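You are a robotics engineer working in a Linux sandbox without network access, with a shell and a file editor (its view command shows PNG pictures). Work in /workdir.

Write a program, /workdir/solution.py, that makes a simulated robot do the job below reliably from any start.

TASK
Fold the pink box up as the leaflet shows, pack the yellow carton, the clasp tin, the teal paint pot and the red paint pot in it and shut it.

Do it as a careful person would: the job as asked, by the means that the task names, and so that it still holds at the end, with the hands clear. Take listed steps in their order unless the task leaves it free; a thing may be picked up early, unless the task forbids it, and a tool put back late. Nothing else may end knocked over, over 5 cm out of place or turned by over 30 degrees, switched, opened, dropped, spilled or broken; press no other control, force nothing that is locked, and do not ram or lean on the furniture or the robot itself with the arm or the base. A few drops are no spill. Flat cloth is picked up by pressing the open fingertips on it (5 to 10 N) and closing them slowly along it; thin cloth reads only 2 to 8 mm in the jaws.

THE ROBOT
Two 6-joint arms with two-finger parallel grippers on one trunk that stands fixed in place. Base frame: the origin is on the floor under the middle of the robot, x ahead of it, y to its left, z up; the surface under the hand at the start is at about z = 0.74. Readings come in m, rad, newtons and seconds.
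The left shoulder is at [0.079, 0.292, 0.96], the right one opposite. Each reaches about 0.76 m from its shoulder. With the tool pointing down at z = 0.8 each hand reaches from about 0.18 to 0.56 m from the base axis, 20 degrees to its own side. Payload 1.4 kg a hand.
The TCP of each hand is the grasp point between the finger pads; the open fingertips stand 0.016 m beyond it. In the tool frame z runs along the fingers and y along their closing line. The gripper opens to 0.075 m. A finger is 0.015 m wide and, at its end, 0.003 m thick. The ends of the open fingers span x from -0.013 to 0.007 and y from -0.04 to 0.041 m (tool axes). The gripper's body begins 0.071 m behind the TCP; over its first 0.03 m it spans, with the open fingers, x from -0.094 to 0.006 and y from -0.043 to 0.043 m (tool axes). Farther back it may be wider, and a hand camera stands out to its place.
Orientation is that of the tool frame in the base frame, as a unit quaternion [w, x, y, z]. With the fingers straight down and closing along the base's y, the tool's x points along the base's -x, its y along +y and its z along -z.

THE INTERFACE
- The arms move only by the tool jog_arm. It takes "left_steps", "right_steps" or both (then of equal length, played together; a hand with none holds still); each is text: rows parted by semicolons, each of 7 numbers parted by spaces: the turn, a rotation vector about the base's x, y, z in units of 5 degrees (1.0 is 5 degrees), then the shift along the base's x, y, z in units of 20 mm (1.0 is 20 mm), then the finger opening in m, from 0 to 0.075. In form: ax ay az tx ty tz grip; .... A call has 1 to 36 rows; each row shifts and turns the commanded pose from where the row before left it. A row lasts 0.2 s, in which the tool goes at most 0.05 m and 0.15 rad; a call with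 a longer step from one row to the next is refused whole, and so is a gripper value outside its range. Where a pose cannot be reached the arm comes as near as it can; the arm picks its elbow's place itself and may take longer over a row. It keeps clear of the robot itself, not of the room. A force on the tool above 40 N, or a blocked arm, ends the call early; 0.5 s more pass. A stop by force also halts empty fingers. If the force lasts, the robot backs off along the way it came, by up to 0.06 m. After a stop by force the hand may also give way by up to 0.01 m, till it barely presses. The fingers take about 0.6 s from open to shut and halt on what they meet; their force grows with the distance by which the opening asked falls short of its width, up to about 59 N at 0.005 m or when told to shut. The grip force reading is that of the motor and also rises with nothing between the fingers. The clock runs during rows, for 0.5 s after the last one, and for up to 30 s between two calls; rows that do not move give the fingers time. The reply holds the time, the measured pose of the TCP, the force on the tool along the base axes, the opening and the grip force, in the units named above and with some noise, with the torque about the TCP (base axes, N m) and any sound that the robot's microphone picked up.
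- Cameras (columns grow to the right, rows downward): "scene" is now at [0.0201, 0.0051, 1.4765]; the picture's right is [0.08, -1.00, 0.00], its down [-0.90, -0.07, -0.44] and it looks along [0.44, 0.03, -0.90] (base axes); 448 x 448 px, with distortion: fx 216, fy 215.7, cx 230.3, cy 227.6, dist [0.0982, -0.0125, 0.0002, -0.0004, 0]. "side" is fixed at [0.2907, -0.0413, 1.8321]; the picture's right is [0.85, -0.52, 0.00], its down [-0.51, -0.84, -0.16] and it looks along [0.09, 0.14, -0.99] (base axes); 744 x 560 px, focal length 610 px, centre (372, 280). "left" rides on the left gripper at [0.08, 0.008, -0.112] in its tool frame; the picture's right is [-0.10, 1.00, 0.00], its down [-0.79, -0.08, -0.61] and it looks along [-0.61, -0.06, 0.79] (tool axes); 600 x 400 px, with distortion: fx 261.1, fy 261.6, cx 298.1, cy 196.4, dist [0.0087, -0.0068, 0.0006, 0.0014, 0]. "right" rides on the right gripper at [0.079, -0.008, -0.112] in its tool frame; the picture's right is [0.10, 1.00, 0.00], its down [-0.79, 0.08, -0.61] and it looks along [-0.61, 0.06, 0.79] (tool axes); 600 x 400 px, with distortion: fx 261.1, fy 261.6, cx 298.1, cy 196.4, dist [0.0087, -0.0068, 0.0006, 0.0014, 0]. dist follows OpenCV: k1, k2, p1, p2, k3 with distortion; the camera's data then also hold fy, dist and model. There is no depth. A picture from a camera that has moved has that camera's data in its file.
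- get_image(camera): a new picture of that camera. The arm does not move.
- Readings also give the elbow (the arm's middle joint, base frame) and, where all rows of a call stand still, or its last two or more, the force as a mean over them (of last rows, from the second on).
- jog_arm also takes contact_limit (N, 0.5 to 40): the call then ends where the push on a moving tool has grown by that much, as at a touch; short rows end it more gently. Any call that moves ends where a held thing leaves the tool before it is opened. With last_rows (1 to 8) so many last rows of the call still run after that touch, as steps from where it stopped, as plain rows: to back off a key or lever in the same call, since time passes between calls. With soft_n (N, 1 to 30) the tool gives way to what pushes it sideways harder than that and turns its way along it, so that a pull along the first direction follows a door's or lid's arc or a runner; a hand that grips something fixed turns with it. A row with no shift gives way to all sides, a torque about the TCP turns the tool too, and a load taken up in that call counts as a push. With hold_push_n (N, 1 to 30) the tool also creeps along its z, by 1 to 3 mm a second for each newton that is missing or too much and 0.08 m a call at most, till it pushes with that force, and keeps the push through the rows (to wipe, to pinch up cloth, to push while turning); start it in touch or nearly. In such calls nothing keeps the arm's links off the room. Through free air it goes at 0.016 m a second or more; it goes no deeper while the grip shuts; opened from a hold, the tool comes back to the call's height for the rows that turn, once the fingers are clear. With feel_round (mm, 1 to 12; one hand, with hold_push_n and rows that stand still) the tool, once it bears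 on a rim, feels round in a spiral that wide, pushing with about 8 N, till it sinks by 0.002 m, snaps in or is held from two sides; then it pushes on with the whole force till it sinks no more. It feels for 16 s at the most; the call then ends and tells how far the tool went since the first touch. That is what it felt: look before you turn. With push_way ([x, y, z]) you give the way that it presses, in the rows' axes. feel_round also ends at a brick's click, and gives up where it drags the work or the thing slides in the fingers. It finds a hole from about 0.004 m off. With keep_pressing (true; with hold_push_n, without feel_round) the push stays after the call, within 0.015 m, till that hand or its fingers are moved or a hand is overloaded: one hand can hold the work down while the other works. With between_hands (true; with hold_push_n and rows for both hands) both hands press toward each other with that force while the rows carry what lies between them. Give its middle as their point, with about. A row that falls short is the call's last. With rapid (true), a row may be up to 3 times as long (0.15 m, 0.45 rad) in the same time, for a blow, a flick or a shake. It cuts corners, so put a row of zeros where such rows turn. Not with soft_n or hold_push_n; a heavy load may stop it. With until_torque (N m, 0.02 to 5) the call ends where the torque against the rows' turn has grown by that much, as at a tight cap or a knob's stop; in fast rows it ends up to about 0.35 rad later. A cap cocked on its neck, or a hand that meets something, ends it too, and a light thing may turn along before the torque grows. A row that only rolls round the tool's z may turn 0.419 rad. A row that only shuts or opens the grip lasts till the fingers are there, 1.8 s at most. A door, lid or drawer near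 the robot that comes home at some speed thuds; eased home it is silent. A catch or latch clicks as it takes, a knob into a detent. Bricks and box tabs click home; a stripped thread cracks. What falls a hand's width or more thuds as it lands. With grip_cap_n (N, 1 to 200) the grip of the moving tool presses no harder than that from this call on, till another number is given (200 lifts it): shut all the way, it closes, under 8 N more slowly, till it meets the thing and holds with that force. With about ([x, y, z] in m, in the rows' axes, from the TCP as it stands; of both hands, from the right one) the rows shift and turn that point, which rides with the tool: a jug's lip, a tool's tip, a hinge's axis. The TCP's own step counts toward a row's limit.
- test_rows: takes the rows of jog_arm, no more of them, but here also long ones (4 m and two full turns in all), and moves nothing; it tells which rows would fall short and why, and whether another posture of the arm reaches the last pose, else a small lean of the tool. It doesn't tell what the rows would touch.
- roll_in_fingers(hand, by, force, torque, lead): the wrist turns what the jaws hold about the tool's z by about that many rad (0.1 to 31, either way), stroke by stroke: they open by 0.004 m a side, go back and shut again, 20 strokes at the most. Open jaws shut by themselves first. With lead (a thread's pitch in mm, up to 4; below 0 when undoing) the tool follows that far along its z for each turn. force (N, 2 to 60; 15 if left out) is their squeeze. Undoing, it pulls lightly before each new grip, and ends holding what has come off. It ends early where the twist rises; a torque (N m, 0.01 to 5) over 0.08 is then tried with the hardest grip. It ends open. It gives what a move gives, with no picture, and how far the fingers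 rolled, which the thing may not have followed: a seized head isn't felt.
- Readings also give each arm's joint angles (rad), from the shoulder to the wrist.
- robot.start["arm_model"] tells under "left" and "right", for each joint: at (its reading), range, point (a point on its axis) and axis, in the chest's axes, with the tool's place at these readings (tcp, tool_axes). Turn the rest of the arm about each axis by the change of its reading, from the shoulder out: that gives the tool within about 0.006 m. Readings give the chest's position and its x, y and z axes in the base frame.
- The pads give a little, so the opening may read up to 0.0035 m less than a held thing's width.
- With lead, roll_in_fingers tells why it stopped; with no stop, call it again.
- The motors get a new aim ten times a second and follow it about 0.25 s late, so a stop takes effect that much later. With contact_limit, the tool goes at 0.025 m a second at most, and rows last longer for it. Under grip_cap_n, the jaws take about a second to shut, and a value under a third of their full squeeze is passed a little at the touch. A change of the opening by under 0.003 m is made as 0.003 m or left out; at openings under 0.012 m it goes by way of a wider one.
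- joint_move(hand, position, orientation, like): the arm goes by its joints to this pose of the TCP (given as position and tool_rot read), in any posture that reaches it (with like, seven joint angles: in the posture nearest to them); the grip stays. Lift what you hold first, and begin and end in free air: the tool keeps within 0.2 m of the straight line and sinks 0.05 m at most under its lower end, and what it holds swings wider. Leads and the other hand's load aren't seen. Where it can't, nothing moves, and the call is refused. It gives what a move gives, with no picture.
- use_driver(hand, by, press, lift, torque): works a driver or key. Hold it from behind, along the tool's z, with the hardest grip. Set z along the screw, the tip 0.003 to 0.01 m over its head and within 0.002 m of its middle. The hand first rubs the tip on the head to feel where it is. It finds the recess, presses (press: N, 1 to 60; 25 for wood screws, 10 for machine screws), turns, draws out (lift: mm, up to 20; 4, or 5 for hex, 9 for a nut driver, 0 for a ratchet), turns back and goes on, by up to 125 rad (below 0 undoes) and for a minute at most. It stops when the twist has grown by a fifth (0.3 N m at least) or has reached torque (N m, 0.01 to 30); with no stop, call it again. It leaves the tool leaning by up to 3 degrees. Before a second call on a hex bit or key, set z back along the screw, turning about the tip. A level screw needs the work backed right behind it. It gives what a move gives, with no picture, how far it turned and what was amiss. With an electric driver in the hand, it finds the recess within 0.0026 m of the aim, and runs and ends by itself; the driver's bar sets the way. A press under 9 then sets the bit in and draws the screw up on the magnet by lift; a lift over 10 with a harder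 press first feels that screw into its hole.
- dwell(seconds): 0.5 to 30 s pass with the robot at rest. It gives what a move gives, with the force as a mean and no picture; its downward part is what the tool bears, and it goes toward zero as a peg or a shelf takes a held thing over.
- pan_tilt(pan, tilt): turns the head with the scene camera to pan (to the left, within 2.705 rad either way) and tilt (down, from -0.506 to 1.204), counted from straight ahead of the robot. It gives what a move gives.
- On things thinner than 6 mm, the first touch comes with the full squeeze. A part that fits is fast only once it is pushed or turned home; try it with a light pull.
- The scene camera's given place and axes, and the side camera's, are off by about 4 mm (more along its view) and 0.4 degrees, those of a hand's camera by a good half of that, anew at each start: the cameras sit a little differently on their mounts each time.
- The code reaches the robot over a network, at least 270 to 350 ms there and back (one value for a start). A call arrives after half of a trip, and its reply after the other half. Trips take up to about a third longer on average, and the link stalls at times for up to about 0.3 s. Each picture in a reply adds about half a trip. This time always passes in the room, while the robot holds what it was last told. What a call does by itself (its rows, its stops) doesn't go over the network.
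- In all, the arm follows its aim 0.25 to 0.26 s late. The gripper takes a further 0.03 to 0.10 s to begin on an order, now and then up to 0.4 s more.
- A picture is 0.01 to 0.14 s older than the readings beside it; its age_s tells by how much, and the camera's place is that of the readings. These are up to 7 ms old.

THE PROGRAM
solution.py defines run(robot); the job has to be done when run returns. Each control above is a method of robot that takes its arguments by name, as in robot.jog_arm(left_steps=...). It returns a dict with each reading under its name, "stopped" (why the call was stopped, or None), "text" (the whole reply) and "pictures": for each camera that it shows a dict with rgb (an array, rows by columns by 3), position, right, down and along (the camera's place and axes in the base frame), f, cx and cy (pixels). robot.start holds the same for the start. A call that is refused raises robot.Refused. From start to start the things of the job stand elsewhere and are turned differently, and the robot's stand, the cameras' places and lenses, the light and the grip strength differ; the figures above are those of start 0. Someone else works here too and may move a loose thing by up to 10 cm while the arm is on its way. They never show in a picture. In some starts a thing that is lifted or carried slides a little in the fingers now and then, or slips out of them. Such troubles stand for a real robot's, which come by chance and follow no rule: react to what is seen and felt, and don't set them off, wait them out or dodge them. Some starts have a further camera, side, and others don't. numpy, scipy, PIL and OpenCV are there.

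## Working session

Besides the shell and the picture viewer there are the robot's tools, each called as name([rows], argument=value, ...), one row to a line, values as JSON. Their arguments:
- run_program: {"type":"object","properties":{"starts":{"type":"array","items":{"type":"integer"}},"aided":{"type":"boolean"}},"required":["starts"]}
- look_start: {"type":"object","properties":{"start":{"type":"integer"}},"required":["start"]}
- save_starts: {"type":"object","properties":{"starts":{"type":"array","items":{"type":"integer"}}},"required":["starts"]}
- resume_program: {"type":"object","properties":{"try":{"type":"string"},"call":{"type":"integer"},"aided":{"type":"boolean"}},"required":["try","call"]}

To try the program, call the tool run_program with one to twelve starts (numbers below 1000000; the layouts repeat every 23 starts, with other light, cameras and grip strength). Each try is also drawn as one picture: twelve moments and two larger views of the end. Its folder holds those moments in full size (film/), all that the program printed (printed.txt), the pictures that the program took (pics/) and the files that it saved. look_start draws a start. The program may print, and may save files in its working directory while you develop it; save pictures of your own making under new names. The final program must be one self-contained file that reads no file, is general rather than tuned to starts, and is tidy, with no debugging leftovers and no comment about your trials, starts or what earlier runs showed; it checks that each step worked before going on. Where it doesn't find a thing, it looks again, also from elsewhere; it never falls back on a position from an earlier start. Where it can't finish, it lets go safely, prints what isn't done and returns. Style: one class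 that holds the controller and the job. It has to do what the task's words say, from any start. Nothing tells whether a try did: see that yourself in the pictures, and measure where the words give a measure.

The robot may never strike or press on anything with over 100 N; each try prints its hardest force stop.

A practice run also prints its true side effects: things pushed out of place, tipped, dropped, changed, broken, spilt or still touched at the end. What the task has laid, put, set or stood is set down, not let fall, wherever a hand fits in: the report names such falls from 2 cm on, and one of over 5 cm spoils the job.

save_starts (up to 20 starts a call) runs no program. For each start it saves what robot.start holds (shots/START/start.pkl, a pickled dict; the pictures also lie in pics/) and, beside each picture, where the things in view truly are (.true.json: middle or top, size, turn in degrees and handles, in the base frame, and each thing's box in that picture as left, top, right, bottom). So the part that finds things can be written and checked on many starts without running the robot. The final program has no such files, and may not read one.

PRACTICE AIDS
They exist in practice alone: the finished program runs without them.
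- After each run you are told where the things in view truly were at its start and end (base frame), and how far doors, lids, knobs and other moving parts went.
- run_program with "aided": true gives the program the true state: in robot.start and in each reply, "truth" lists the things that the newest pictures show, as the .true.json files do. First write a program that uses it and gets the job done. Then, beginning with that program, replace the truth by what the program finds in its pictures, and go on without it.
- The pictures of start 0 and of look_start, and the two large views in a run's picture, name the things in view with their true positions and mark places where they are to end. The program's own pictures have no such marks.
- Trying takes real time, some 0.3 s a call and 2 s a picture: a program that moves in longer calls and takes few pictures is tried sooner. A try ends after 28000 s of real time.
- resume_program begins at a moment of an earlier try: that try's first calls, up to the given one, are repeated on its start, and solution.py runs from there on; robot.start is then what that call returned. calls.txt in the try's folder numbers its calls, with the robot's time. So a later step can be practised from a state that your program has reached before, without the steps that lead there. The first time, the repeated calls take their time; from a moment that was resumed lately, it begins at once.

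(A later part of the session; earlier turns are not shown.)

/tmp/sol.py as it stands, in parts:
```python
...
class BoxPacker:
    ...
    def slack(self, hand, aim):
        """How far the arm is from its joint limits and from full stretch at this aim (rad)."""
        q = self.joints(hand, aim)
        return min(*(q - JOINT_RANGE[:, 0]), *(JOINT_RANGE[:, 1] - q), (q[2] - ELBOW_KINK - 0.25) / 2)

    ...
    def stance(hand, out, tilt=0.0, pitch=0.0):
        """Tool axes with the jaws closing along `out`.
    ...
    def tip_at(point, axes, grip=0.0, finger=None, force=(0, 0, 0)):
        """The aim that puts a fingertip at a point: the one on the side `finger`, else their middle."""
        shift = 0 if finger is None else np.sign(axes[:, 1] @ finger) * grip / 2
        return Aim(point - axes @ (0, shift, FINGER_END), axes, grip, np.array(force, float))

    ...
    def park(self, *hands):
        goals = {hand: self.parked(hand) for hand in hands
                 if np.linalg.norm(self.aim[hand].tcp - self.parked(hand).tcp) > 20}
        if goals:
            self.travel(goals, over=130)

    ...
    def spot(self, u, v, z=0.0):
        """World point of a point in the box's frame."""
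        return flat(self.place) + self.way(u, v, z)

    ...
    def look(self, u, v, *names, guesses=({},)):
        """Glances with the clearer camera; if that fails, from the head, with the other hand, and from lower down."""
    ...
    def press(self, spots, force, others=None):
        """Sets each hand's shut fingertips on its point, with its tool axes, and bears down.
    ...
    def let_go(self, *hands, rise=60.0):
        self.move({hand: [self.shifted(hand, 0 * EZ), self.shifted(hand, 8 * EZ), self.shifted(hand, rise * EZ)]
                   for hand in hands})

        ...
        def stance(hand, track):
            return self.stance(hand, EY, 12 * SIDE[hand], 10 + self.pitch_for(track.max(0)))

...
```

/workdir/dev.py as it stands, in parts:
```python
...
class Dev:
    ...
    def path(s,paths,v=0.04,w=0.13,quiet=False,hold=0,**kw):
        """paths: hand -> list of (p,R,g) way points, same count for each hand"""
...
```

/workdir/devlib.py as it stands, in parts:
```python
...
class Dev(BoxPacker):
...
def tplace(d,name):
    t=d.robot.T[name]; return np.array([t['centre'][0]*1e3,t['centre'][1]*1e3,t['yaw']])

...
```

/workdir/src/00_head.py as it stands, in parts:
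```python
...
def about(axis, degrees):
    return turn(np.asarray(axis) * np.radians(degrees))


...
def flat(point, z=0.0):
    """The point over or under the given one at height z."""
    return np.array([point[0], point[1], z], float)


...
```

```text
truly, at the start (base frame, m): pink box middle [0.367, -0.072, 0.741], turned -124.0 degrees; yellow carton middle [0.317, -0.326, 0.753], turned 88.0 degrees; pink box inside top [0.368, -0.073, 0.743], turned -124.0 degrees; clasp tin middle [0.401, -0.284, 0.751], turned -143.0 degrees; teal paint pot middle [0.264, 0.167, 0.756], turned 110.0 degrees; red paint pot middle [0.439, 0.219, 0.756], turned -175.0 degrees; stepped side panel middle [0.45, 0.408, 0.854], turned -90.0 degrees; price tag middle [0.325, 0.37, 0.765], turned -90.0 degrees; pink box right side middle [0.305, -0.163, 0.741], turned to 0.0 degrees (shut 90.0, open 0.0); stepped side panel middle [0.45, 0.332, 0.854], turned -90.0 degrees; pink clay dish middle [0.24, 0.414, 0.751], turned -90.0 degrees; card holder middle [0.325, 0.37, 0.747], turned -90.0 degrees; blue bear key ring middle [0.29, 0.537, 0.773], turned -90.0 degrees; pink box right front ear middle [0.225, -0.108, 0.741], turned to -0.0 degrees (shut 90.0, open 0.0); green cat key ring middle [0.23, 0.537, 0.773], turned -90.0 degrees; green clay dish middle [0.24, 0.326, 0.751], turned -90.0 degrees
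truly, at the end (base frame, m): pink box middle [0.403, 0.037, 0.741], turned -179.0 degrees; yellow carton middle [0.379, 0.017, 0.756], turned -179.0 degrees; pink box inside top [0.403, 0.035, 0.743], turned -179.0 degrees; clasp tin middle [0.45, 0.017, 0.754], turned -142.0 degrees; teal paint pot middle [0.433, 0.07, 0.759], turned 96.0 degrees; red paint pot middle [0.371, 0.065, 0.759], turned 112.0 degrees; green clay dish middle [0.24, 0.326, 0.751], turned -90.0 degrees; stepped side panel middle [0.45, 0.332, 0.854], turned -90.0 degrees; price tag middle [0.325, 0.37, 0.765], turned -90.0 degrees; card holder middle [0.325, 0.37, 0.747], turned -90.0 degrees; stepped side panel middle [0.45, 0.408, 0.854], turned -90.0 degrees; pink clay dish middle [0.24, 0.414, 0.751], turned -90.0 degrees; pink box right front ear middle [0.343, 0.104, 0.764], turned to 89.6 degrees (shut 90.0, open 0.0); pink box wall top middle [0.401, 0.106, 0.787], turned to 81.1 degrees (shut 90.0, open 0.0); pink box front wall middle [0.401, 0.109, 0.764], turned to 89.4 degrees (shut 90.0, open 0.0); panel holder middle [0.45, 0.37, 0.752], turned -90.0 degrees
truly, parts that move: pink box right side turns from 90 (shut) to 0 (open) degrees: 0 at the start, 0 to 147 on the way, 89.4 at the end; pink box right front ear turns from 90 (shut) to 0 (open) degrees: -0 at the start, -28.3 to 153.4 on the way, 89.6 at the end; pink box right back ear turns from 90 (shut) to 0 (open) degrees: 0 at the start, -28.3 to 152.3 on the way, 89.5 at the end; pink box left front ear turns from 90 (shut) to 0 (open) degrees: -0 at the start, -18.6 to 149 on the way, 89.6 at the end; pink box left side turns from 90 (shut) to 0 (open) degrees: 0 at the start, -0.1 to 143.1 on the way, 89.4 at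 the end; pink box front wall turns from 90 (shut) to 0 (open) degrees: -0 at the start, -0 to 90.7 on the way, 89.4 at the end; pink box wall top turns from 90 (shut) to 0 (open) degrees: -0 at the start, -0 to 98.3 on the way, 81.1 at the end; pink box inner wall turns from 90 (shut) to 0 (open) degrees: 0 at the start, 0 to 110.4 on the way, 97.8 at the end
survey#44 clear_the_way#57 lay_blank#74 fold_sides#125 fold_ears#179 fold_front#230 fold_lid#298 pack_all#373 close#403 t806

start 55: the program ran to its end; ended at 958 s after 487 calls; force stops 1, the hardest at 40 N; side effects: none; picture: runs/058_start55/film.png
truly, at the start (base frame, m): pink box middle [0.443, -0.021, 0.741], turned -63.0 degrees; yellow carton middle [0.352, -0.284, 0.753], turned 135.0 degrees; pink box inside top [0.444, -0.021, 0.743], turned -63.0 degrees; clasp tin middle [0.562, -0.253, 0.751], turned 146.0 degrees; teal paint pot middle [0.478, 0.301, 0.756], turned -1.0 degrees; red paint pot middle [0.339, 0.13, 0.756], turned 87.0 degrees; pink box right front ear middle [0.406, -0.163, 0.741], turned to -0.0 degrees (shut 90.0, open 0.0); pink box left front ear middle [0.307, 0.031, 0.741], turned to -0.0 degrees (shut 90.0, open 0.0); pink box left side middle [0.393, 0.076, 0.741], turned to 0.0 degrees (shut 90.0, open 0.0); pink box inner wall middle [0.313, -0.088, 0.741], turned to 0.0 degrees (shut 90.0, open 0.0); pink box wall top middle [0.336, -0.076, 0.741], turned to -0.0 degrees (shut 90.0, open 0.0); pink box front wall middle [0.359, -0.064, 0.741], turned to -0.0 degrees (shut 90.0, open 0.0); pink box right side middle [0.492, -0.119, 0.741], turned to 0.0 degrees (shut 90.0, open 0.0); pink box left back ear middle [0.476, 0.118, 0.741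], turned to 0.0 degrees (shut 90.0, open 0.0); pink box back wall middle [0.526, 0.022, 0.741], turned to -0.0 degrees (shut 90.0, open 0.0); pink box right back ear middle [0.576, -0.076, 0.741], turned to 0.0 degrees (shut 90.0, open 0.0)
truly, at the end (base frame, m): pink box middle [0.407, 0.031, 0.741], turned -179.0 degrees; yellow carton middle [0.383, 0.012, 0.756], turned -179.0 degrees; pink box inside top [0.407, 0.029, 0.743], turned -179.0 degrees; clasp tin middle [0.457, 0.01, 0.754], turned 147.0 degrees; teal paint pot middle [0.438, 0.064, 0.759], turned -90.0 degrees; red paint pot middle [0.375, 0.061, 0.759], turned 73.0 degrees; green clay dish middle [0.34, 0.376, 0.751], turned -90.0 degrees; pink box right front ear middle [0.347, 0.099, 0.764], turned to 89.6 degrees (shut 90.0, open 0.0); pink box wall top middle [0.406, 0.1, 0.787], turned to 80.3 degrees (shut 90.0, open 0.0); price tag middle [0.425, 0.42, 0.765], turned -90.0 degrees; pink clay dish middle [0.34, 0.464, 0.751], turned -90.0 degrees; pink box front wall middle [0.406, 0.103, 0.764], turned to 89.4 degrees (shut 90.0, open 0.0); pink box inner wall middle [0.406, 0.096, 0.765], turned to 98.7 degrees (shut 90.0, open 0.0); pink box lid flap middle [0.406, 0.092, 0.765], turned to 86.9 degrees (shut 90.0, open 0.0); card holder middle [0.425, 0.42, 0.747], turned -90.0 degrees; pink box right side middle [0.32, 0.03, 0.764], turned to 89.3 degrees (shut 90.0, open 0.0)
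truly, parts that move: pink box right front ear turns from 90 (shut) to 0 (open) degrees: -0 at the start, -25.6 to 148.2 on the way, 89.6 at the end; pink box left front ear turns from 90 (shut) to 0 (open) degrees: -0 at the start, -15.8 to 144.7 on the way, 89.6 at the end; pink box left side turns from 90 (shut) to 0 (open) degrees: 0 at the start, 0 to 142 on the way, 89.3 at the end; pink box inner wall turns from 90 (shut) to 0 (open) degrees: 0 at the start, 0 to 108.5 on the way, 98.7 at the end; pink box wall top turns from 90 (shut) to 0 (open) degrees: -0 at the start, -0 to 98.3 on the way, 80.3 at the end; pink box front wall turns from 90 (shut) to 0 (open) degrees: -0 at the start, -0 to 90.7 on the way, 89.4 at the end; pink box right side turns from 90 (shut) to 0 (open) degrees: 0 at the start, -0.1 to 145.5 on the way, 89.3 at the end; pink box left back ear turns from 90 (shut) to 0 (open) degrees: 0 at the start, -15.7 to 156.2 on the way, 89.4 at the end
survey#44 clear_the_way#90 lay_blank#110 fold_sides#196 fold_ears#251 fold_front#286 fold_lid#357 pack_all#447 close#479 t958

start 56: the program ran to its end; ended at 794 s after 441 calls; force stops 0; side effects: none; picture: runs/058_start56/film.png
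truly, at the start (base frame, m): pink box middle [0.364, 0.108, 0.741], turned -62.0 degrees; yellow carton middle [0.516, -0.107, 0.753], turned 5.0 degrees; pink box inside top [0.366, 0.108, 0.743], turned -62.0 degrees; clasp tin middle [0.356, -0.149, 0.751], turned 8.0 degrees; teal paint pot middle [0.207, 0.249, 0.756], turned 67.0 degrees; red paint pot middle [0.314, 0.336, 0.756], turned -92.0 degrees; pink box left side middle [0.314, 0.204, 0.741], turned to 0.0 degrees (shut 90.0, open 0.0); pink box right front ear middle [0.33, -0.034, 0.741], turned to -0.0 degrees (shut 90.0, open 0.0); pink box left back ear middle [0.396, 0.248, 0.741], turned to 0.0 degrees (shut 90.0, open 0.0); pink box inner wall middle [0.236, 0.04, 0.741], turned to 0.0 degrees (shut 90.0, open 0.0); pink box wall top middle [0.258, 0.052, 0.741], turned to -0.0 degrees (shut 90.0, open 0.0); pink box front wall middle [0.281, 0.064, 0.741], turned to -0.0 degrees (shut 90.0, open 0.0); pink box left front ear middle [0.228, 0.159, 0.741], turned to -0.0 degrees (shut 90.0, open 0.0); pink box back wall middle [0.448, 0.152, 0.741], turned to -0.0 degrees (shut 90.0, open 0.0); pink box right side middle [0.415, 0.011, 0.741], turned to 0.0 degrees (shut 90.0, open 0.0); pink box left lid wing middle [0.483, 0.282, 0.741], turned to 0.0 degrees (shut 90.0, open 0.0)
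truly, at the end (base frame, m): pink box middle [0.386, 0.034, 0.741], turned -45.0 degrees; yellow carton middle [0.557, -0.252, 0.753], turned 1.0 degrees; pink box inside top [0.387, 0.036, 0.743], turned -45.0 degrees; clasp tin middle [0.332, -0.241, 0.751], turned -7.0 degrees; teal paint pot middle [0.207, 0.249, 0.756], turned 67.0 degrees; red paint pot middle [0.314, 0.336, 0.756], turned -92.0 degrees; pink box left side middle [0.322, 0.099, 0.764], turned to 78.8 degrees (shut 90.0, open 0.0); pink box left back ear middle [0.393, 0.135, 0.768], turned to 73.5 degrees (shut 90.0, open 0.0); green clay dish middle [0.24, 0.476, 0.751], turned -90.0 degrees; pink box inner wall middle [0.305, -0.045, 0.779], turned to 47.2 degrees (shut 90.0, open 0.0); stepped side panel middle [0.45, 0.482, 0.854], turned -90.0 degrees; pink box left lid wing middle [0.449, 0.235, 0.742], turned to 0.9 degrees (shut 90.0, open 0.0); pink box right front ear middle [0.374, -0.071, 0.768], turned to 60.6 degrees (shut 90.0, open 0.0); pink box wall top middle [0.302, -0.048, 0.755], turned to 44.4 degrees (shut 90.0, open 0.0); folded t-shirt middle [0.35, -0.513, 0.771], turned -89.0 degrees; pink box left front ear middle [0.29, 0.029, 0.769], turned to 82.2 degrees (shut 90.0, open 0.0)
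truly, parts that move: pink box left side turns from 90 (shut) to 0 (open) degrees: 0 at the start, 0 to 141.2 on the way, 78.8 at the end; pink box right front ear turns from 90 (shut) to 0 (open) degrees: -0 at the start, -27.3 to 149.4 on the way, 60.6 at the end; pink box left back ear turns from 90 (shut) to 0 (open) degrees: 0 at the start, -13.6 to 152.2 on the way, 73.5 at the end; pink box inner wall turns from 90 (shut) to 0 (open) degrees: 0 at the start, 0 to 108.6 on the way, 47.2 at the end; pink box wall top turns from 90 (shut) to 0 (open) degrees: -0 at the start, -0 to 98.4 on the way, 44.4 at the end; pink box front wall turns from 90 (shut) to 0 (open) degrees: -0 at the start, -0.2 to 90.8 on the way, 12.9 at the end; pink box left front ear turns from 90 (shut) to 0 (open) degrees: -0 at the start, -13.7 to 151.7 on the way, 82.2 at the end; pink box back wall turns from 90 (shut) to 0 (open) degrees: -0 at the start, -0.1 to 15.2 on the way, 0.4 at the end
Trouble: the tabs of the inner wall did not snap in
Trouble: the tabs of the inner wall did not snap in
Trouble: the tabs of the inner wall did not snap in
survey#44 clear_the_way#93 lay_blank#109 fold_sides#163 fold_ears#214 FAIL#441 fold_front: Stuck('gave up') t794

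start 57: the program ran to its end; ended at 852 s after 444 calls; force stops 1, the hardest at 44 N; side effects: none; picture: runs/058_start57/film.png
truly, at the start (base frame, m): pink box middle [0.401, -0.045, 0.741], turned -85.0 degrees; yellow carton middle [0.39, -0.256, 0.753], turned 164.0 degrees; pink box inside top [0.402, -0.045, 0.743], turned -85.0 degrees; clasp tin middle [0.626, -0.236, 0.751], turned -83.0 degrees; teal paint pot middle [0.258, 0.203, 0.756], turned -8.0 degrees; red paint pot middle [0.453, 0.166, 0.756], turned 67.0 degrees; pink box left front ear middle [0.295, 0.056, 0.741], turned to -0.0 degrees (shut 90.0, open 0.0); pink box right front ear middle [0.313, -0.162, 0.741], turned to -0.0 degrees (shut 90.0, open 0.0); pink box right side middle [0.41, -0.154, 0.741], turned to 0.0 degrees (shut 90.0, open 0.0); pink box left side middle [0.392, 0.064, 0.741], turned to 0.0 degrees (shut 90.0, open 0.0); pink box front wall middle [0.307, -0.053, 0.741], turned to -0.0 degrees (shut 90.0, open 0.0); pink box wall top middle [0.281, -0.055, 0.741], turned to -0.0 degrees (shut 90.0, open 0.0); pink box right back ear middle [0.503, -0.146, 0.741], turned to 0.0 degrees (shut 90.0, open 0.0); pink box inner wall middle [0.255, -0.057, 0.741], turned to 0.0 degrees (shut 90.0, open 0.0); pink box left back ear middle [0.485, 0.071, 0.741], turned to 0.0 degrees (shut 90.0, open 0.0); pink box back wall middle [0.494, -0.037, 0.741], turned to -0.0 degrees (shut 90.0, open 0.0)
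truly, at the end (base frame, m): pink box middle [0.401, 0.035, 0.741], turned 180.0 degrees; yellow carton middle [0.378, 0.019, 0.756], turned -179.0 degrees; pink box inside top [0.401, 0.033, 0.743], turned 180.0 degrees; clasp tin middle [0.453, 0.017, 0.754], turned -82.0 degrees; teal paint pot middle [0.434, 0.068, 0.759], turned -22.0 degrees; red paint pot middle [0.371, 0.067, 0.759], turned -9.0 degrees; green clay dish middle [0.29, 0.376, 0.751], turned -90.0 degrees; pink box lid flap middle [0.401, -0.025, 0.921], turned to -29.1 degrees (shut 90.0, open 0.0); price tag middle [0.375, 0.42, 0.765], turned -90.0 degrees; pink box right lid wing middle [0.321, -0.026, 0.837], turned to 97.4 degrees (shut 90.0, open 0.0); stepped side panel middle [0.5, 0.382, 0.854], turned -90.0 degrees; pink box wall top middle [0.401, 0.103, 0.787], turned to 85.7 degrees (shut 90.0, open 0.0); pink clay dish middle [0.29, 0.464, 0.751], turned -90.0 degrees; card holder middle [0.375, 0.42, 0.747], turned -90.0 degrees; pink box lid middle [0.401, -0.043, 0.84], turned to 57.2 degrees (shut 90.0, open 0.0); pink box front wall middle [0.401, 0.107, 0.764], turned to 89.4 degrees (shut 90.0, open 0.0)
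truly, parts that move: pink box left front ear turns from 90 (shut) to 0 (open) degrees: -0 at the start, -20.5 to 149.5 on the way, 89.6 at the end; pink box right front ear turns from 90 (shut) to 0 (open) degrees: -0 at the start, -26.3 to 152 on the way, 89.6 at the end; pink box right side turns from 90 (shut) to 0 (open) degrees: 0 at the start, 0 to 145.7 on the way, 89.5 at the end; pink box left side turns from 90 (shut) to 0 (open) degrees: 0 at the start, 0 to 143.7 on the way, 89.5 at the end; pink box front wall turns from 90 (shut) to 0 (open) degrees: -0 at the start, -0 to 90.7 on the way, 89.4 at the end; pink box wall top turns from 90 (shut) to 0 (open) degrees: -0 at the start, -0 to 98.3 on the way, 85.7 at the end; pink box right back ear turns from 90 (shut) to 0 (open) degrees: 0 at the start, -26.2 to 153.7 on the way, 86.6 at the end; pink box inner wall turns from 90 (shut) to 0 (open) degrees: 0 at the start, 0 to 109.4 on the way, 93.4 at the end
survey#44 clear_the_way#87 lay_blank#96 fold_sides#150 fold_ears#201 fold_front#255 fold_lid#323 pack_all#401 close#436 t852

start 58: the program ran to its end; ended at 847 s after 426 calls; force stops 0; side effects: none; picture: runs/058_start58/film.png
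truly, at the start (base frame, m): pink box middle [0.491, -0.089, 0.741], turned -29.0 degrees; yellow carton middle [0.289, -0.225, 0.753], turned 3.0 degrees; pink box inside top [0.492, -0.088, 0.743], turned -29.0 degrees; clasp tin middle [0.264, -0.104, 0.751], turned -89.0 degrees; teal paint pot middle [0.383, 0.337, 0.756], turned -53.0 degrees; red paint pot middle [0.405, 0.197, 0.756], turned -18.0 degrees; pink box left front ear middle [0.349, -0.12, 0.741], turned to -0.0 degrees (shut 90.0, open 0.0); pink box inner wall middle [0.419, -0.216, 0.741], turned to 0.0 degrees (shut 90.0, open 0.0); pink box wall top middle [0.432, -0.194, 0.741], turned to -0.0 degrees (shut 90.0, open 0.0); pink box front wall middle [0.445, -0.171, 0.741], turned to -0.0 degrees (shut 90.0, open 0.0); pink box left side middle [0.396, -0.036, 0.741], turned to 0.0 degrees (shut 90.0, open 0.0); pink box right front ear middle [0.538, -0.227, 0.741], turned to -0.0 degrees (shut 90.0, open 0.0); pink box left back ear middle [0.442, 0.046, 0.741], turned to 0.0 degrees (shut 90.0, open 0.0); pink box left lid wing middle [0.497, 0.121, 0.741], turned to 0.0 degrees (shut 90.0, open 0.0); pink box right side middle [0.586, -0.143, 0.741], turned to 0.0 degrees (shut 90.0, open 0.0); pink box back wall middle [0.537, -0.007, 0.741], turned to -0.0 degrees (shut 90.0, open 0.0)
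truly, at the end (base frame, m): pink box middle [0.409, 0.06, 0.741], turned 179.0 degrees; yellow carton middle [0.386, 0.042, 0.756], turned -1.0 degrees; pink box inside top [0.409, 0.058, 0.743], turned 179.0 degrees; clasp tin middle [0.454, 0.04, 0.754], turned -179.0 degrees; teal paint pot middle [0.442, 0.091, 0.759], turned -159.0 degrees; red paint pot middle [0.378, 0.092, 0.759], turned -93.0 degrees; green clay dish middle [0.24, 0.426, 0.751], turned -90.0 degrees; stepped side panel middle [0.45, 0.432, 0.854], turned -90.0 degrees; pink box wall top middle [0.409, 0.128, 0.787], turned to 80.0 degrees (shut 90.0, open 0.0); price tag middle [0.325, 0.47, 0.765], turned -90.0 degrees; pink box front wall middle [0.409, 0.132, 0.764], turned to 89.5 degrees (shut 90.0, open 0.0); pink box inner wall middle [0.409, 0.125, 0.766], turned to 99.0 degrees (shut 90.0, open 0.0); card holder middle [0.325, 0.47, 0.747], turned -90.0 degrees; pink box lid flap middle [0.409, 0.12, 0.762], turned to 84.5 degrees (shut 90.0, open 0.0); pink box right side middle [0.322, 0.061, 0.764], turned to 89.7 degrees (shut 90.0, open 0.0); pink box right lid wing middle [0.329, 0.056, 0.766], turned to 98.5 degrees (shut 90.0, open 0.0)
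truly, parts that move: pink box left front ear turns from 90 (shut) to 0 (open) degrees: -0 at the start, -1.4 to 147.6 on the way, 89.6 at the end; pink box inner wall turns from 90 (shut) to 0 (open) degrees: 0 at the start, 0 to 109.2 on the way, 99 at the end; pink box wall top turns from 90 (shut) to 0 (open) degrees: -0 at the start, -0.1 to 98.2 on the way, 80 at the end; pink box front wall turns from 90 (shut) to 0 (open) degrees: -0 at the start, -0 to 90.7 on the way, 89.5 at the end; pink box left side turns from 90 (shut) to 0 (open) degrees: 0 at the start, 0 to 135 on the way, 89.6 at the end; pink box right front ear turns from 90 (shut) to 0 (open) degrees: -0 at the start, -29.6 to 150.5 on the way, 89.6 at the end; pink box left back ear turns from 90 (shut) to 0 (open) degrees: 0 at the start, -1.3 to 156.1 on the way, 89.4 at the end; pink box left lid wing turns from 90 (shut) to 0 (open) degrees: 0 at the start, -0.2 to 172 on the way, 98.6 at the end
survey#44 clear_the_way#83 lay_blank#108 fold_sides#160 fold_ears#210 fold_front#244 fold_lid#311 pack_all#386 close#418 t847

start 59: the program ran to its end; ended at 862 s after 444 calls; force stops 0; side effects: none; picture: runs/058_start59/film.png
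truly, at the start (base frame, m): pink box middle [0.47, 0.037, 0.741], turned -124.0 degrees; yellow carton middle [0.498, -0.249, 0.753], turned -66.0 degrees; pink box inside top [0.471, 0.036, 0.743], turned -124.0 degrees; clasp tin middle [0.342, -0.253, 0.751], turned -171.0 degrees; teal paint pot middle [0.502, 0.291, 0.756], turned 9.0 degrees; red paint pot middle [0.559, 0.239, 0.756], turned 113.0 degrees; pink box right side middle [0.409, -0.054, 0.741], turned to 0.0 degrees (shut 90.0, open 0.0); pink box right front ear middle [0.328, 0.001, 0.741], turned to -0.0 degrees (shut 90.0, open 0.0); green clay dish middle [0.34, 0.426, 0.751], turned -90.0 degrees; pink clay dish middle [0.34, 0.514, 0.751], turned -90.0 degrees; pink box right back ear middle [0.486, -0.106, 0.741], turned to 0.0 degrees (shut 90.0, open 0.0); price tag middle [0.425, 0.47, 0.765], turned -90.0 degrees; green cat key ring middle [0.33, 0.637, 0.773], turned -90.0 degrees; card holder middle [0.425, 0.47, 0.747], turned -90.0 degrees; blue bear key ring middle [0.39, 0.637, 0.773], turned -90.0 degrees; pink box front wall middle [0.392, 0.09, 0.741], turned to -0.0 degrees (shut 90.0, open 0.0)
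truly, at the end (base frame, m): pink box middle [0.409, 0.058, 0.741], turned -180.0 degrees; yellow carton middle [0.385, 0.04, 0.756], turned 2.0 degrees; pink box inside top [0.409, 0.056, 0.743], turned -180.0 degrees; clasp tin middle [0.456, 0.04, 0.754], turned 174.0 degrees; teal paint pot middle [0.441, 0.087, 0.759], turned -81.0 degrees; red paint pot middle [0.379, 0.087, 0.759], turned 22.0 degrees; pink box right front ear middle [0.35, 0.126, 0.764], turned to 89.6 degrees (shut 90.0, open 0.0); green clay dish middle [0.34, 0.426, 0.751], turned -90.0 degrees; pink box wall top middle [0.409, 0.127, 0.787], turned to 82.1 degrees (shut 90.0, open 0.0); pink box front wall middle [0.409, 0.13, 0.764], turned to 89.4 degrees (shut 90.0, open 0.0); pink box inner wall middle [0.409, 0.123, 0.765], turned to 96.9 degrees (shut 90.0, open 0.0); pink box lid flap middle [0.409, 0.119, 0.764], turned to 86.6 degrees (shut 90.0, open 0.0); pink box right side middle [0.322, 0.058, 0.764], turned to 89.4 degrees (shut 90.0, open 0.0); pink box right lid wing middle [0.329, 0.054, 0.768], turned to 98.5 degrees (shut 90.0, open 0.0); price tag middle [0.425, 0.47, 0.765], turned -90.0 degrees; pink box lid middle [0.409, 0.052, 0.784], turned to 93.3 degrees (shut 90.0, open 0.0)
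truly, parts that move: pink box right side turns from 90 (shut) to 0 (open) degrees: 0 at the start, 0 to 147.6 on the way, 89.4 at the end; pink box right front ear turns from 90 (shut) to 0 (open) degrees: -0 at the start, -30.5 to 149.1 on the way, 89.6 at the end; pink box right back ear turns from 90 (shut) to 0 (open) degrees: 0 at the start, -30.4 to 153.6 on the way, 89.4 at the end; pink box front wall turns from 90 (shut) to 0 (open) degrees: -0 at the start, -0 to 90.7 on the way, 89.4 at the end; pink box inner wall turns from 90 (shut) to 0 (open) degrees: 0 at the start, 0 to 109.6 on the way, 96.9 at the end; pink box wall top turns from 90 (shut) to 0 (open) degrees: -0 at the start, -0 to 98.4 on the way, 82.1 at the end; pink box left front ear turns from 90 (shut) to 0 (open) degrees: -0 at the start, -14.4 to 150.5 on the way, 89.6 at the end; pink box back wall turns from 90 (shut) to 0 (open) degrees: -0 at the start, -0 to 90.5 on the way, 88.5 at the end
survey#44 clear_the_way#83 lay_blank#100 fold_sides#153 fold_ears#206 fold_front#260 fold_lid#328 pack_all#405 close#436 t862
```

```bash
cd /workdir; grep -n "slide\|LOOK" runs/058_start51/log.txt | grep -v "travel\|let_go\|settle" | head -24 | cut -c1-215; echo; grep -n "slide\|LOOK" runs/058_start47/log.txt | grep -v "travel\|let_go\|settle" | head -12 | cut -c1-215
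```

```text
70:#90 t164 press<slide<lay_blank l tip [-108.9   -2.6    0.8] err [-0.8 -2.5 -1.7] F [-1  2 12] w0 r tip [ 95.7 197.2   3.1] err [-2.2  1.9  0.4] F [ 1 -1 12] w0  | 464 82 1 y-109 t0
71:#91 t167 slide<lay_blank<attempt l tip [-40.5 -97.9   1.4] err [ 2.3 -0.4 -1.1] F [-2  6  6] w0 r tip [ 96.2 137.1   2.2] err [-8.6 -6.8 -0.4] F [-1  1 13] w0  | 429 55 1 y-95 t0
75:   LOOK #95 share 0.88 [422.9  55.1 -96. ] err [-6.1 -0.9 -1. ] 
78:#98 t182 press<slide<lay_blank l tip [-109.9   -1.2   -0.3] err [-1.8 -1.  -2.7] F [ 1  1 13] w0 r tip [ 95.  197.2   3.4] err [-2.9  2.1  0.7] F [ 0 -1 12] w0  | 429 56 1 y-95 t0
79:#99 t185 slide<lay_blank<attempt l tip [-86.6 -55.    0.3] err [ 0.4  5.2 -2.3] F [-2  8  8] w0 r tip [ 86.3 149.8   2. ] err [-10.4  -5.   -0.5] F [-1  1 14] w0  | 416 43 1 y-89 t0
83:   LOOK #103 share 0.90 [409.8  42.1 -90.2] err [-6.2 -0.9 -1.2] 
88:#108 t201 press<slide<lay_blank l tip [-109.6   -2.1   -0.1] err [-1.5 -2.  -2.6] F [-2 -2 12] w0 r tip [ 97.1 198.5   2.7] err [-0.9  3.2 -0. ] F [ 1 -4 12] w0  | 416 43 1 y-89 t0
89:#109 t204 slide<lay_blank<attempt l tip [-106.5  -33.2   -0.4] err [-0.6  4.6 -3. ] F [-1  7  9] w0 r tip [ 93.9 154.4   1.5] err [-5.3 -3.  -1. ] F [ 0  1 16] w0  | 414 42 1 y-89 t0
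93:   LOOK #113 share 0.89 [408.4  40.9 -89.5] err [-5.6 -1.1 -0.5] 
96:#116 t219 press<slide<lay_blank l tip [-98.9 196.7   1.1] err [-1.   1.6 -1.5] F [ 1  1 11] w0 r tip [108.9  -0.3   1.2] err [ 0.8 -0.3 -1.3] F [ 0  2 13] w0  | 414 42 1 y-89 t0
97:#117 t222 slide<lay_blank<attempt l tip [-87.  155.8  -0.1] err [ 7.9 -3.4 -2.5] F [-1  2 15] w0 r tip [108.6 -26.    1.4] err [-0.1 10.6 -1.3] F [ 0  7 10] w0  | 414 42 1 y-89 t0
101:   LOOK #121 share 0.89 [408.8  40.9 -89.6] err [-5.2 -1.1 -0.6] 
104:#124 t238 press<slide<lay_blank l tip [-99.5 197.5   0.7] err [-1.4  2.3 -1.9] F [ 0  0 12] w0 r tip [108.7  -0.7   1.4] err [ 0.7 -0.7 -1.1] F [ 2 -2 13] w0  | 414 42 1 y-89 t0
105:#125 t241 slide<lay_blank<attempt l tip [-89.5 154.7  -0.7] err [ 6.1 -3.9 -3.1] F [ 0  1 16] w0 r tip [108.5 -26.9   1.2] err [-0.2  9.9 -1.4] F [0 8 9] w0  | 414 42 1 y-89 t0
109:   LOOK #129 share 0.90 [409.1  40.9 -89.7] err [-4.9 -1.1 -0.7] 
113:#133 t257 press<slide<lay_blank l tip [-99.3 196.5   0.8] err [-1.3  1.4 -1.8] F [-1  0 13] w0 r tip [108.6   0.2   1.5] err [ 0.5  0.2 -1. ] F [-1  2 13] w0  | 414 42 1 y-89 t0
114:#134 t260 slide<lay_blank<attempt l tip [-89.  155.2  -0.9] err [ 6.6 -3.  -3.2] F [ 0  1 15] w0 r tip [108.4 -27.5   2.1] err [-0.4  9.5 -0.5] F [-2  8  8] w0  | 414 42 1 y-89 t0
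118:   LOOK #138 share 0.90 [408.7  41.2 -89.7] err [-5.3 -0.8 -0.7] 
121:#141 t275 press<slide<lay_blank l tip [-97.6 195.2   1.5] err [ 0.4  0.1 -1.1] F [-1  0 12] w0 r tip [110.3  -0.9   1.2] err [ 2.3 -0.9 -1.2] F [ 1 -3 13] w0  | 414 42 1 y-89 t0
122:#142 t278 slide<lay_blank<attempt l tip [-89.7 152.9  -0.3] err [ 5.7 -5.6 -2.7] F [ 0  2 15] w0 r tip [109.2 -23.5   0.5] err [ 0.1 12.8 -2.2] F [-1  8  9] w0  | 414 42 1 y-89 t0
126:   LOOK #146 share 0.90 [407.8  41.5 -89.9] err [-6.2 -0.5 -0.9] 
129:#149 t294 press<slide<lay_blank l tip [-97.5 195.6   1.3] err [ 0.5  0.6 -1.3] F [ 0  0 14] w0 r tip [110.3  -0.3   1.6] err [ 2.1 -0.3 -0.9] F [ 1  0 15] w0  | 414 42 1 y-89 t0
130:#150 t297 slide<lay_blank<attempt l tip [-88.1 154.2  -0.5] err [ 7.3 -4.9 -2.8] F [ 0  1 15] w0 r tip [109.4 -22.3   0.6] err [-0.1 12.9 -2.1] F [-1  8 10] w0  | 413 43 1 y-90 t0
134:   LOOK #154 share 0.89 [407.9  41.6 -90.1] err [-5.1 -1.4 -0.1] 

73:#93 t163 press<slide<lay_blank l tip [-109.8   -1.2    0. ] err [-1.8 -1.1 -2.4] F [ 0  3 13] w0 r tip [ 98.6 197.5   1.4] err [ 0.7  2.4 -1.2] F [ 1 -3 14] w0  | 461 35 1 y-91 t0
74:#94 t166 slide<lay_blank<attempt l tip [-106.8  -78.8    0.6] err [ 3.   5.1 -2. ] F [1 8 6] w0 r tip [ 83.4 111.6  -0.4] err [-7.7 -3.6 -2.9] F [-2  5 11] w0  | 443 29 2 y-87 t0
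78:   LOOK #98 share 0.53 [388.4  28.7 -87. ] err [-54.6   0.7   0. ] 
83:   LOOK #105 share 0.98 [439.6  32.  -87.2] err [-3.4  4.  -0.2] 
86:#108 t196 press<slide<lay_blank l tip [-98.4 196.2   1.8] err [-0.4  1.1 -0.8] F [ 0 -2 12] w0 r tip [109.4  -0.6   0.5] err [ 1.4 -0.5 -2. ] F [ 1 -1 12] w0  | 443 28 1 y-87 t0
87:#109 t199 slide<lay_blank<attempt l tip [-93.9 127.5   0.1] err [ 5.3 -4.7 -2.3] F [-1  3 15] w0 r tip [ 90.8 -66.2   1.4] err [-5.6  5.8 -1.2] F [-1  8  8] w0  | 425 43 1 y-94 t0
91:   LOOK #113 share 0.98 [419.3  45.9 -94.4] err [-5.7  2.9 -0.4] 
94:#116 t213 press<slide<lay_blank l tip [-109.6   -1.9   -0. ] err [-1.4 -1.9 -2.5] F [ 0 -2 10] w0 r tip [ 95.5 195.2   1.6] err [-2.4  0.1 -1.1] F [ 0 -1 13] w0  | 425 43 1 y-94 t0
95:#117 t216 slide<lay_blank<attempt l tip [-96.4 -47.9   0.2] err [ 1.6  6.6 -2.4] F [-1  8  7] w0 r tip [ 78.8 148.8   1.2] err [-12.6  -6.2  -1.3] F [-2  3 14] w0  | 414 34 1 y-90 t0
99:   LOOK #121 share 0.97 [409.9  37.6 -89.9] err [-4.1  3.6  0.1] 
102:#124 t230 press<slide<lay_blank l tip [-97.6 197.8   1.4] err [ 0.3  2.7 -1.2] F [-1 -3 13] w0 r tip [109.1  -0.4   1.1] err [ 1.  -0.4 -1.4] F [-1  3 10] w0  | 414 34 1 y-90 t0
103:#125 t234 slide<lay_blank<attempt l tip [-95.5 152.4  -0.1] err [ 4.3 -4.5 -2.4] F [ 0  2 15] w0 r tip [102.6 -30.3   1.2] err [-2.8  7.3 -1.4] F [-1  9  8] w0  | 409 39 1 y-92 t0
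```

```bash
cd /workdir; cat > solution.py <<'EOF'
import sys; sys.path.insert(0,'/workdir')
from devlib import *
def run(robot):
    d=Dev(robot); d.park(*SIDE); d.look(0,20); d.park(*SIDE)
    off=d.place-tplace(d,'pink box')
    for hold,pitch,tilt in [((108,0),10,12),((108,0),25,12),((108,0),35,12),((108,0),45,12),((108,0),45,0),((98,195),45,12),((98,195),30,12),((50,150),35,12),((108,92),30,12),((50,0),10,12),((50,0),10,0),((45,266),45,12)]:
        res=[]
        for sgn in (-1,1):
            d.place=tplace(d,'pink box')+off; p0=tplace(d,'pink box')
            pt=d.spot(*hold,CARD); ax=d.stance('right',EY,-tilt,pitch)
            if d.slack('right',d.tip_at(pt,ax))<0.03: res.append('unreach'); continue
            d.press({'right':(pt,ax)},12)
            way=sgn*EX
            d.go('right',*[d.tip_at(pt+way*s,ax,force=12*(0.55*way-EZ)) for s in np.linspace(0,25,6)],speed=60)
            F=np.round(d.reading['right_contact_force']).astype(int); tip=d.tip('right')-pt
            p1=tplace(d,'pink box'); mv=flat(p1)+about(EZ,p1[2])@flat(hold)-flat(p0)-about(EZ,p0[2])@flat(hold)
            d.let_go('right',rise=20)
            res.append('tip %.0f card %.0f F%s'%(tip[0],mv[0],F))
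        print(hold,pitch,tilt,res)
EOF
```

```text
(no output)
```

resume_program(try="058_start51", call=86, aided=true)

```text
start 51: the program ran to its end; ended at 293 s after 76 calls; force stops 0; side effects: none; picture: runs/059_start51/film.png
truly, at the start (base frame, m): pink box middle [0.464, 0.082, 0.741], turned -109.0 degrees; yellow carton middle [0.5, -0.147, 0.753], turned -98.0 degrees; pink box inside top [0.466, 0.081, 0.743], turned -109.0 degrees; clasp tin middle [0.609, -0.164, 0.751], turned -147.0 degrees; teal paint pot middle [0.469, 0.329, 0.756], turned 139.0 degrees; red paint pot middle [0.483, 0.265, 0.756], turned 140.0 degrees; pink box left front ear middle [0.407, 0.216, 0.741], turned to -0.0 degrees (shut 90.0, open 0.0); folded t-shirt middle [0.45, -0.513, 0.771], turned -89.0 degrees; pink box left side middle [0.499, 0.185, 0.741], turned to 0.0 degrees (shut 90.0, open 0.0); folded t-shirt middle [0.441, -0.51, 0.75], turned -91.0 degrees; pink box inner wall middle [0.326, 0.128, 0.741], turned to 0.0 degrees (shut 90.0, open 0.0); pink box wall top middle [0.35, 0.12, 0.741], turned to -0.0 degrees (shut 90.0, open 0.0); pink box front wall middle [0.375, 0.112, 0.741], turned to -0.0 degrees (shut 90.0, open 0.0); green clay dish middle [0.34, 0.476, 0.751], turned -90.0 degrees; stepped side panel middle [0.55, 0.482, 0.854], turned -90.0 degrees; price tag middle [0.425, 0.52, 0.765], turned -90.0 degrees
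truly, at the end (base frame, m): pink box middle [0.517, 0.1, 0.742], turned -107.0 degrees; yellow carton middle [0.567, -0.268, 0.753], turned -179.0 degrees; pink box inside top [0.519, 0.1, 0.743], turned -107.0 degrees; clasp tin middle [0.507, -0.352, 0.751], turned -162.0 degrees; teal paint pot middle [0.469, 0.329, 0.756], turned 139.0 degrees; red paint pot middle [0.543, 0.34, 0.756], turned -175.0 degrees; pink box right back ear middle [0.574, -0.032, 0.742], turned to -0.0 degrees (shut 90.0, open 0.0); pink box right side middle [0.485, -0.004, 0.742], turned to -0.0 degrees (shut 90.0, open 0.0); pink box right lid wing middle [0.665, -0.05, 0.742], turned to 0.0 degrees (shut 90.0, open 0.0); pink box back wall middle [0.607, 0.072, 0.742], turned to 0.0 degrees (shut 90.0, open 0.0); pink box lid middle [0.692, 0.046, 0.742], turned to -0.0 degrees (shut 90.0, open 0.0); pink box right front ear middle [0.392, 0.025, 0.742], turned to 0.7 degrees (shut 90.0, open 0.0); pink box front wall middle [0.427, 0.128, 0.742], turned to 0.0 degrees (shut 90.0, open 0.0); pink box lid flap middle [0.773, 0.02, 0.742], turned to 0.1 degrees (shut 90.0, open 0.0); pink box left back ear middle [0.639, 0.176, 0.742], turned to 0.2 degrees (shut 90.0, open 0.0); pink box wall top middle [0.403, 0.136, 0.742], turned to -0.0 degrees (shut 90.0, open 0.0)
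truly, parts that move: pink box left front ear turns from 90 (shut) to 0 (open) degrees: -0 at the start, -0 to -0 on the way, 0 at the end; pink box left side turns from 90 (shut) to 0 (open) degrees: 0 at the start, 0 to 0 on the way, 0 at the end; pink box inner wall turns from 90 (shut) to 0 (open) degrees: 0 at the start, 0 to 0 on the way, -0 at the end; pink box wall top turns from 90 (shut) to 0 (open) degrees: -0 at the start, -0 to -0 on the way, -0 at the end; pink box front wall turns from 90 (shut) to 0 (open) degrees: -0 at the start, -0 to 0.1 on the way, 0 at the end; pink box right front ear turns from 90 (shut) to 0 (open) degrees: -0 at the start, -0 to 0.7 on the way, 0.7 at the end; pink box right side turns from 90 (shut) to 0 (open) degrees: 0 at the start, -0.1 to 0 on the way, -0 at the end; pink box back wall turns from 90 (shut) to 0 (open) degrees: -0 at the start, -0.1 to 0.1 on the way, 0 at the end
(108, 0) 10 12 ['tip -21 card -13 F[ 8 -1 14]', 'tip 25 card 23 F[-9 -2 11]']
(108, 0) 25 12 ['tip -19 card -13 F[ 6  0 11]', 'tip 28 card 27 F[-8 -2 14]']
(108, 0) 35 12 ['tip -21 card -14 F[ 5  1 10]', 'tip 33 card 31 F[-8 -2 13]']
(108, 0) 45 12 ['tip -28 card 0 F[ 1  1 14]', 'tip 35 card 0 F[-3 -1  8]']
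(108, 0) 45 0 ['tip -24 card 2 F[ 1  0 18]', 'tip 35 card 3 F[-4 -2  8]']
(98, 195) 45 12 ['tip -28 card 0 F[ 4  1 14]', 'tip 38 card 0 F[-7 -2  8]']
(98, 195) 30 12 ['unreach', 'unreach']
(50, 150) 35 12 ['unreach', 'unreach']
(108, 92) 30 12 ['tip -23 card -16 F[ 8  1 11]', 'tip 31 card 31 F[-9 -2 12]']
(50, 0) 10 12 ['unreach', 'unreach']
(50, 0) 10 0 ['unreach', 'unreach']
(45, 266) 45 12 ['unreach', 'unreach']
```

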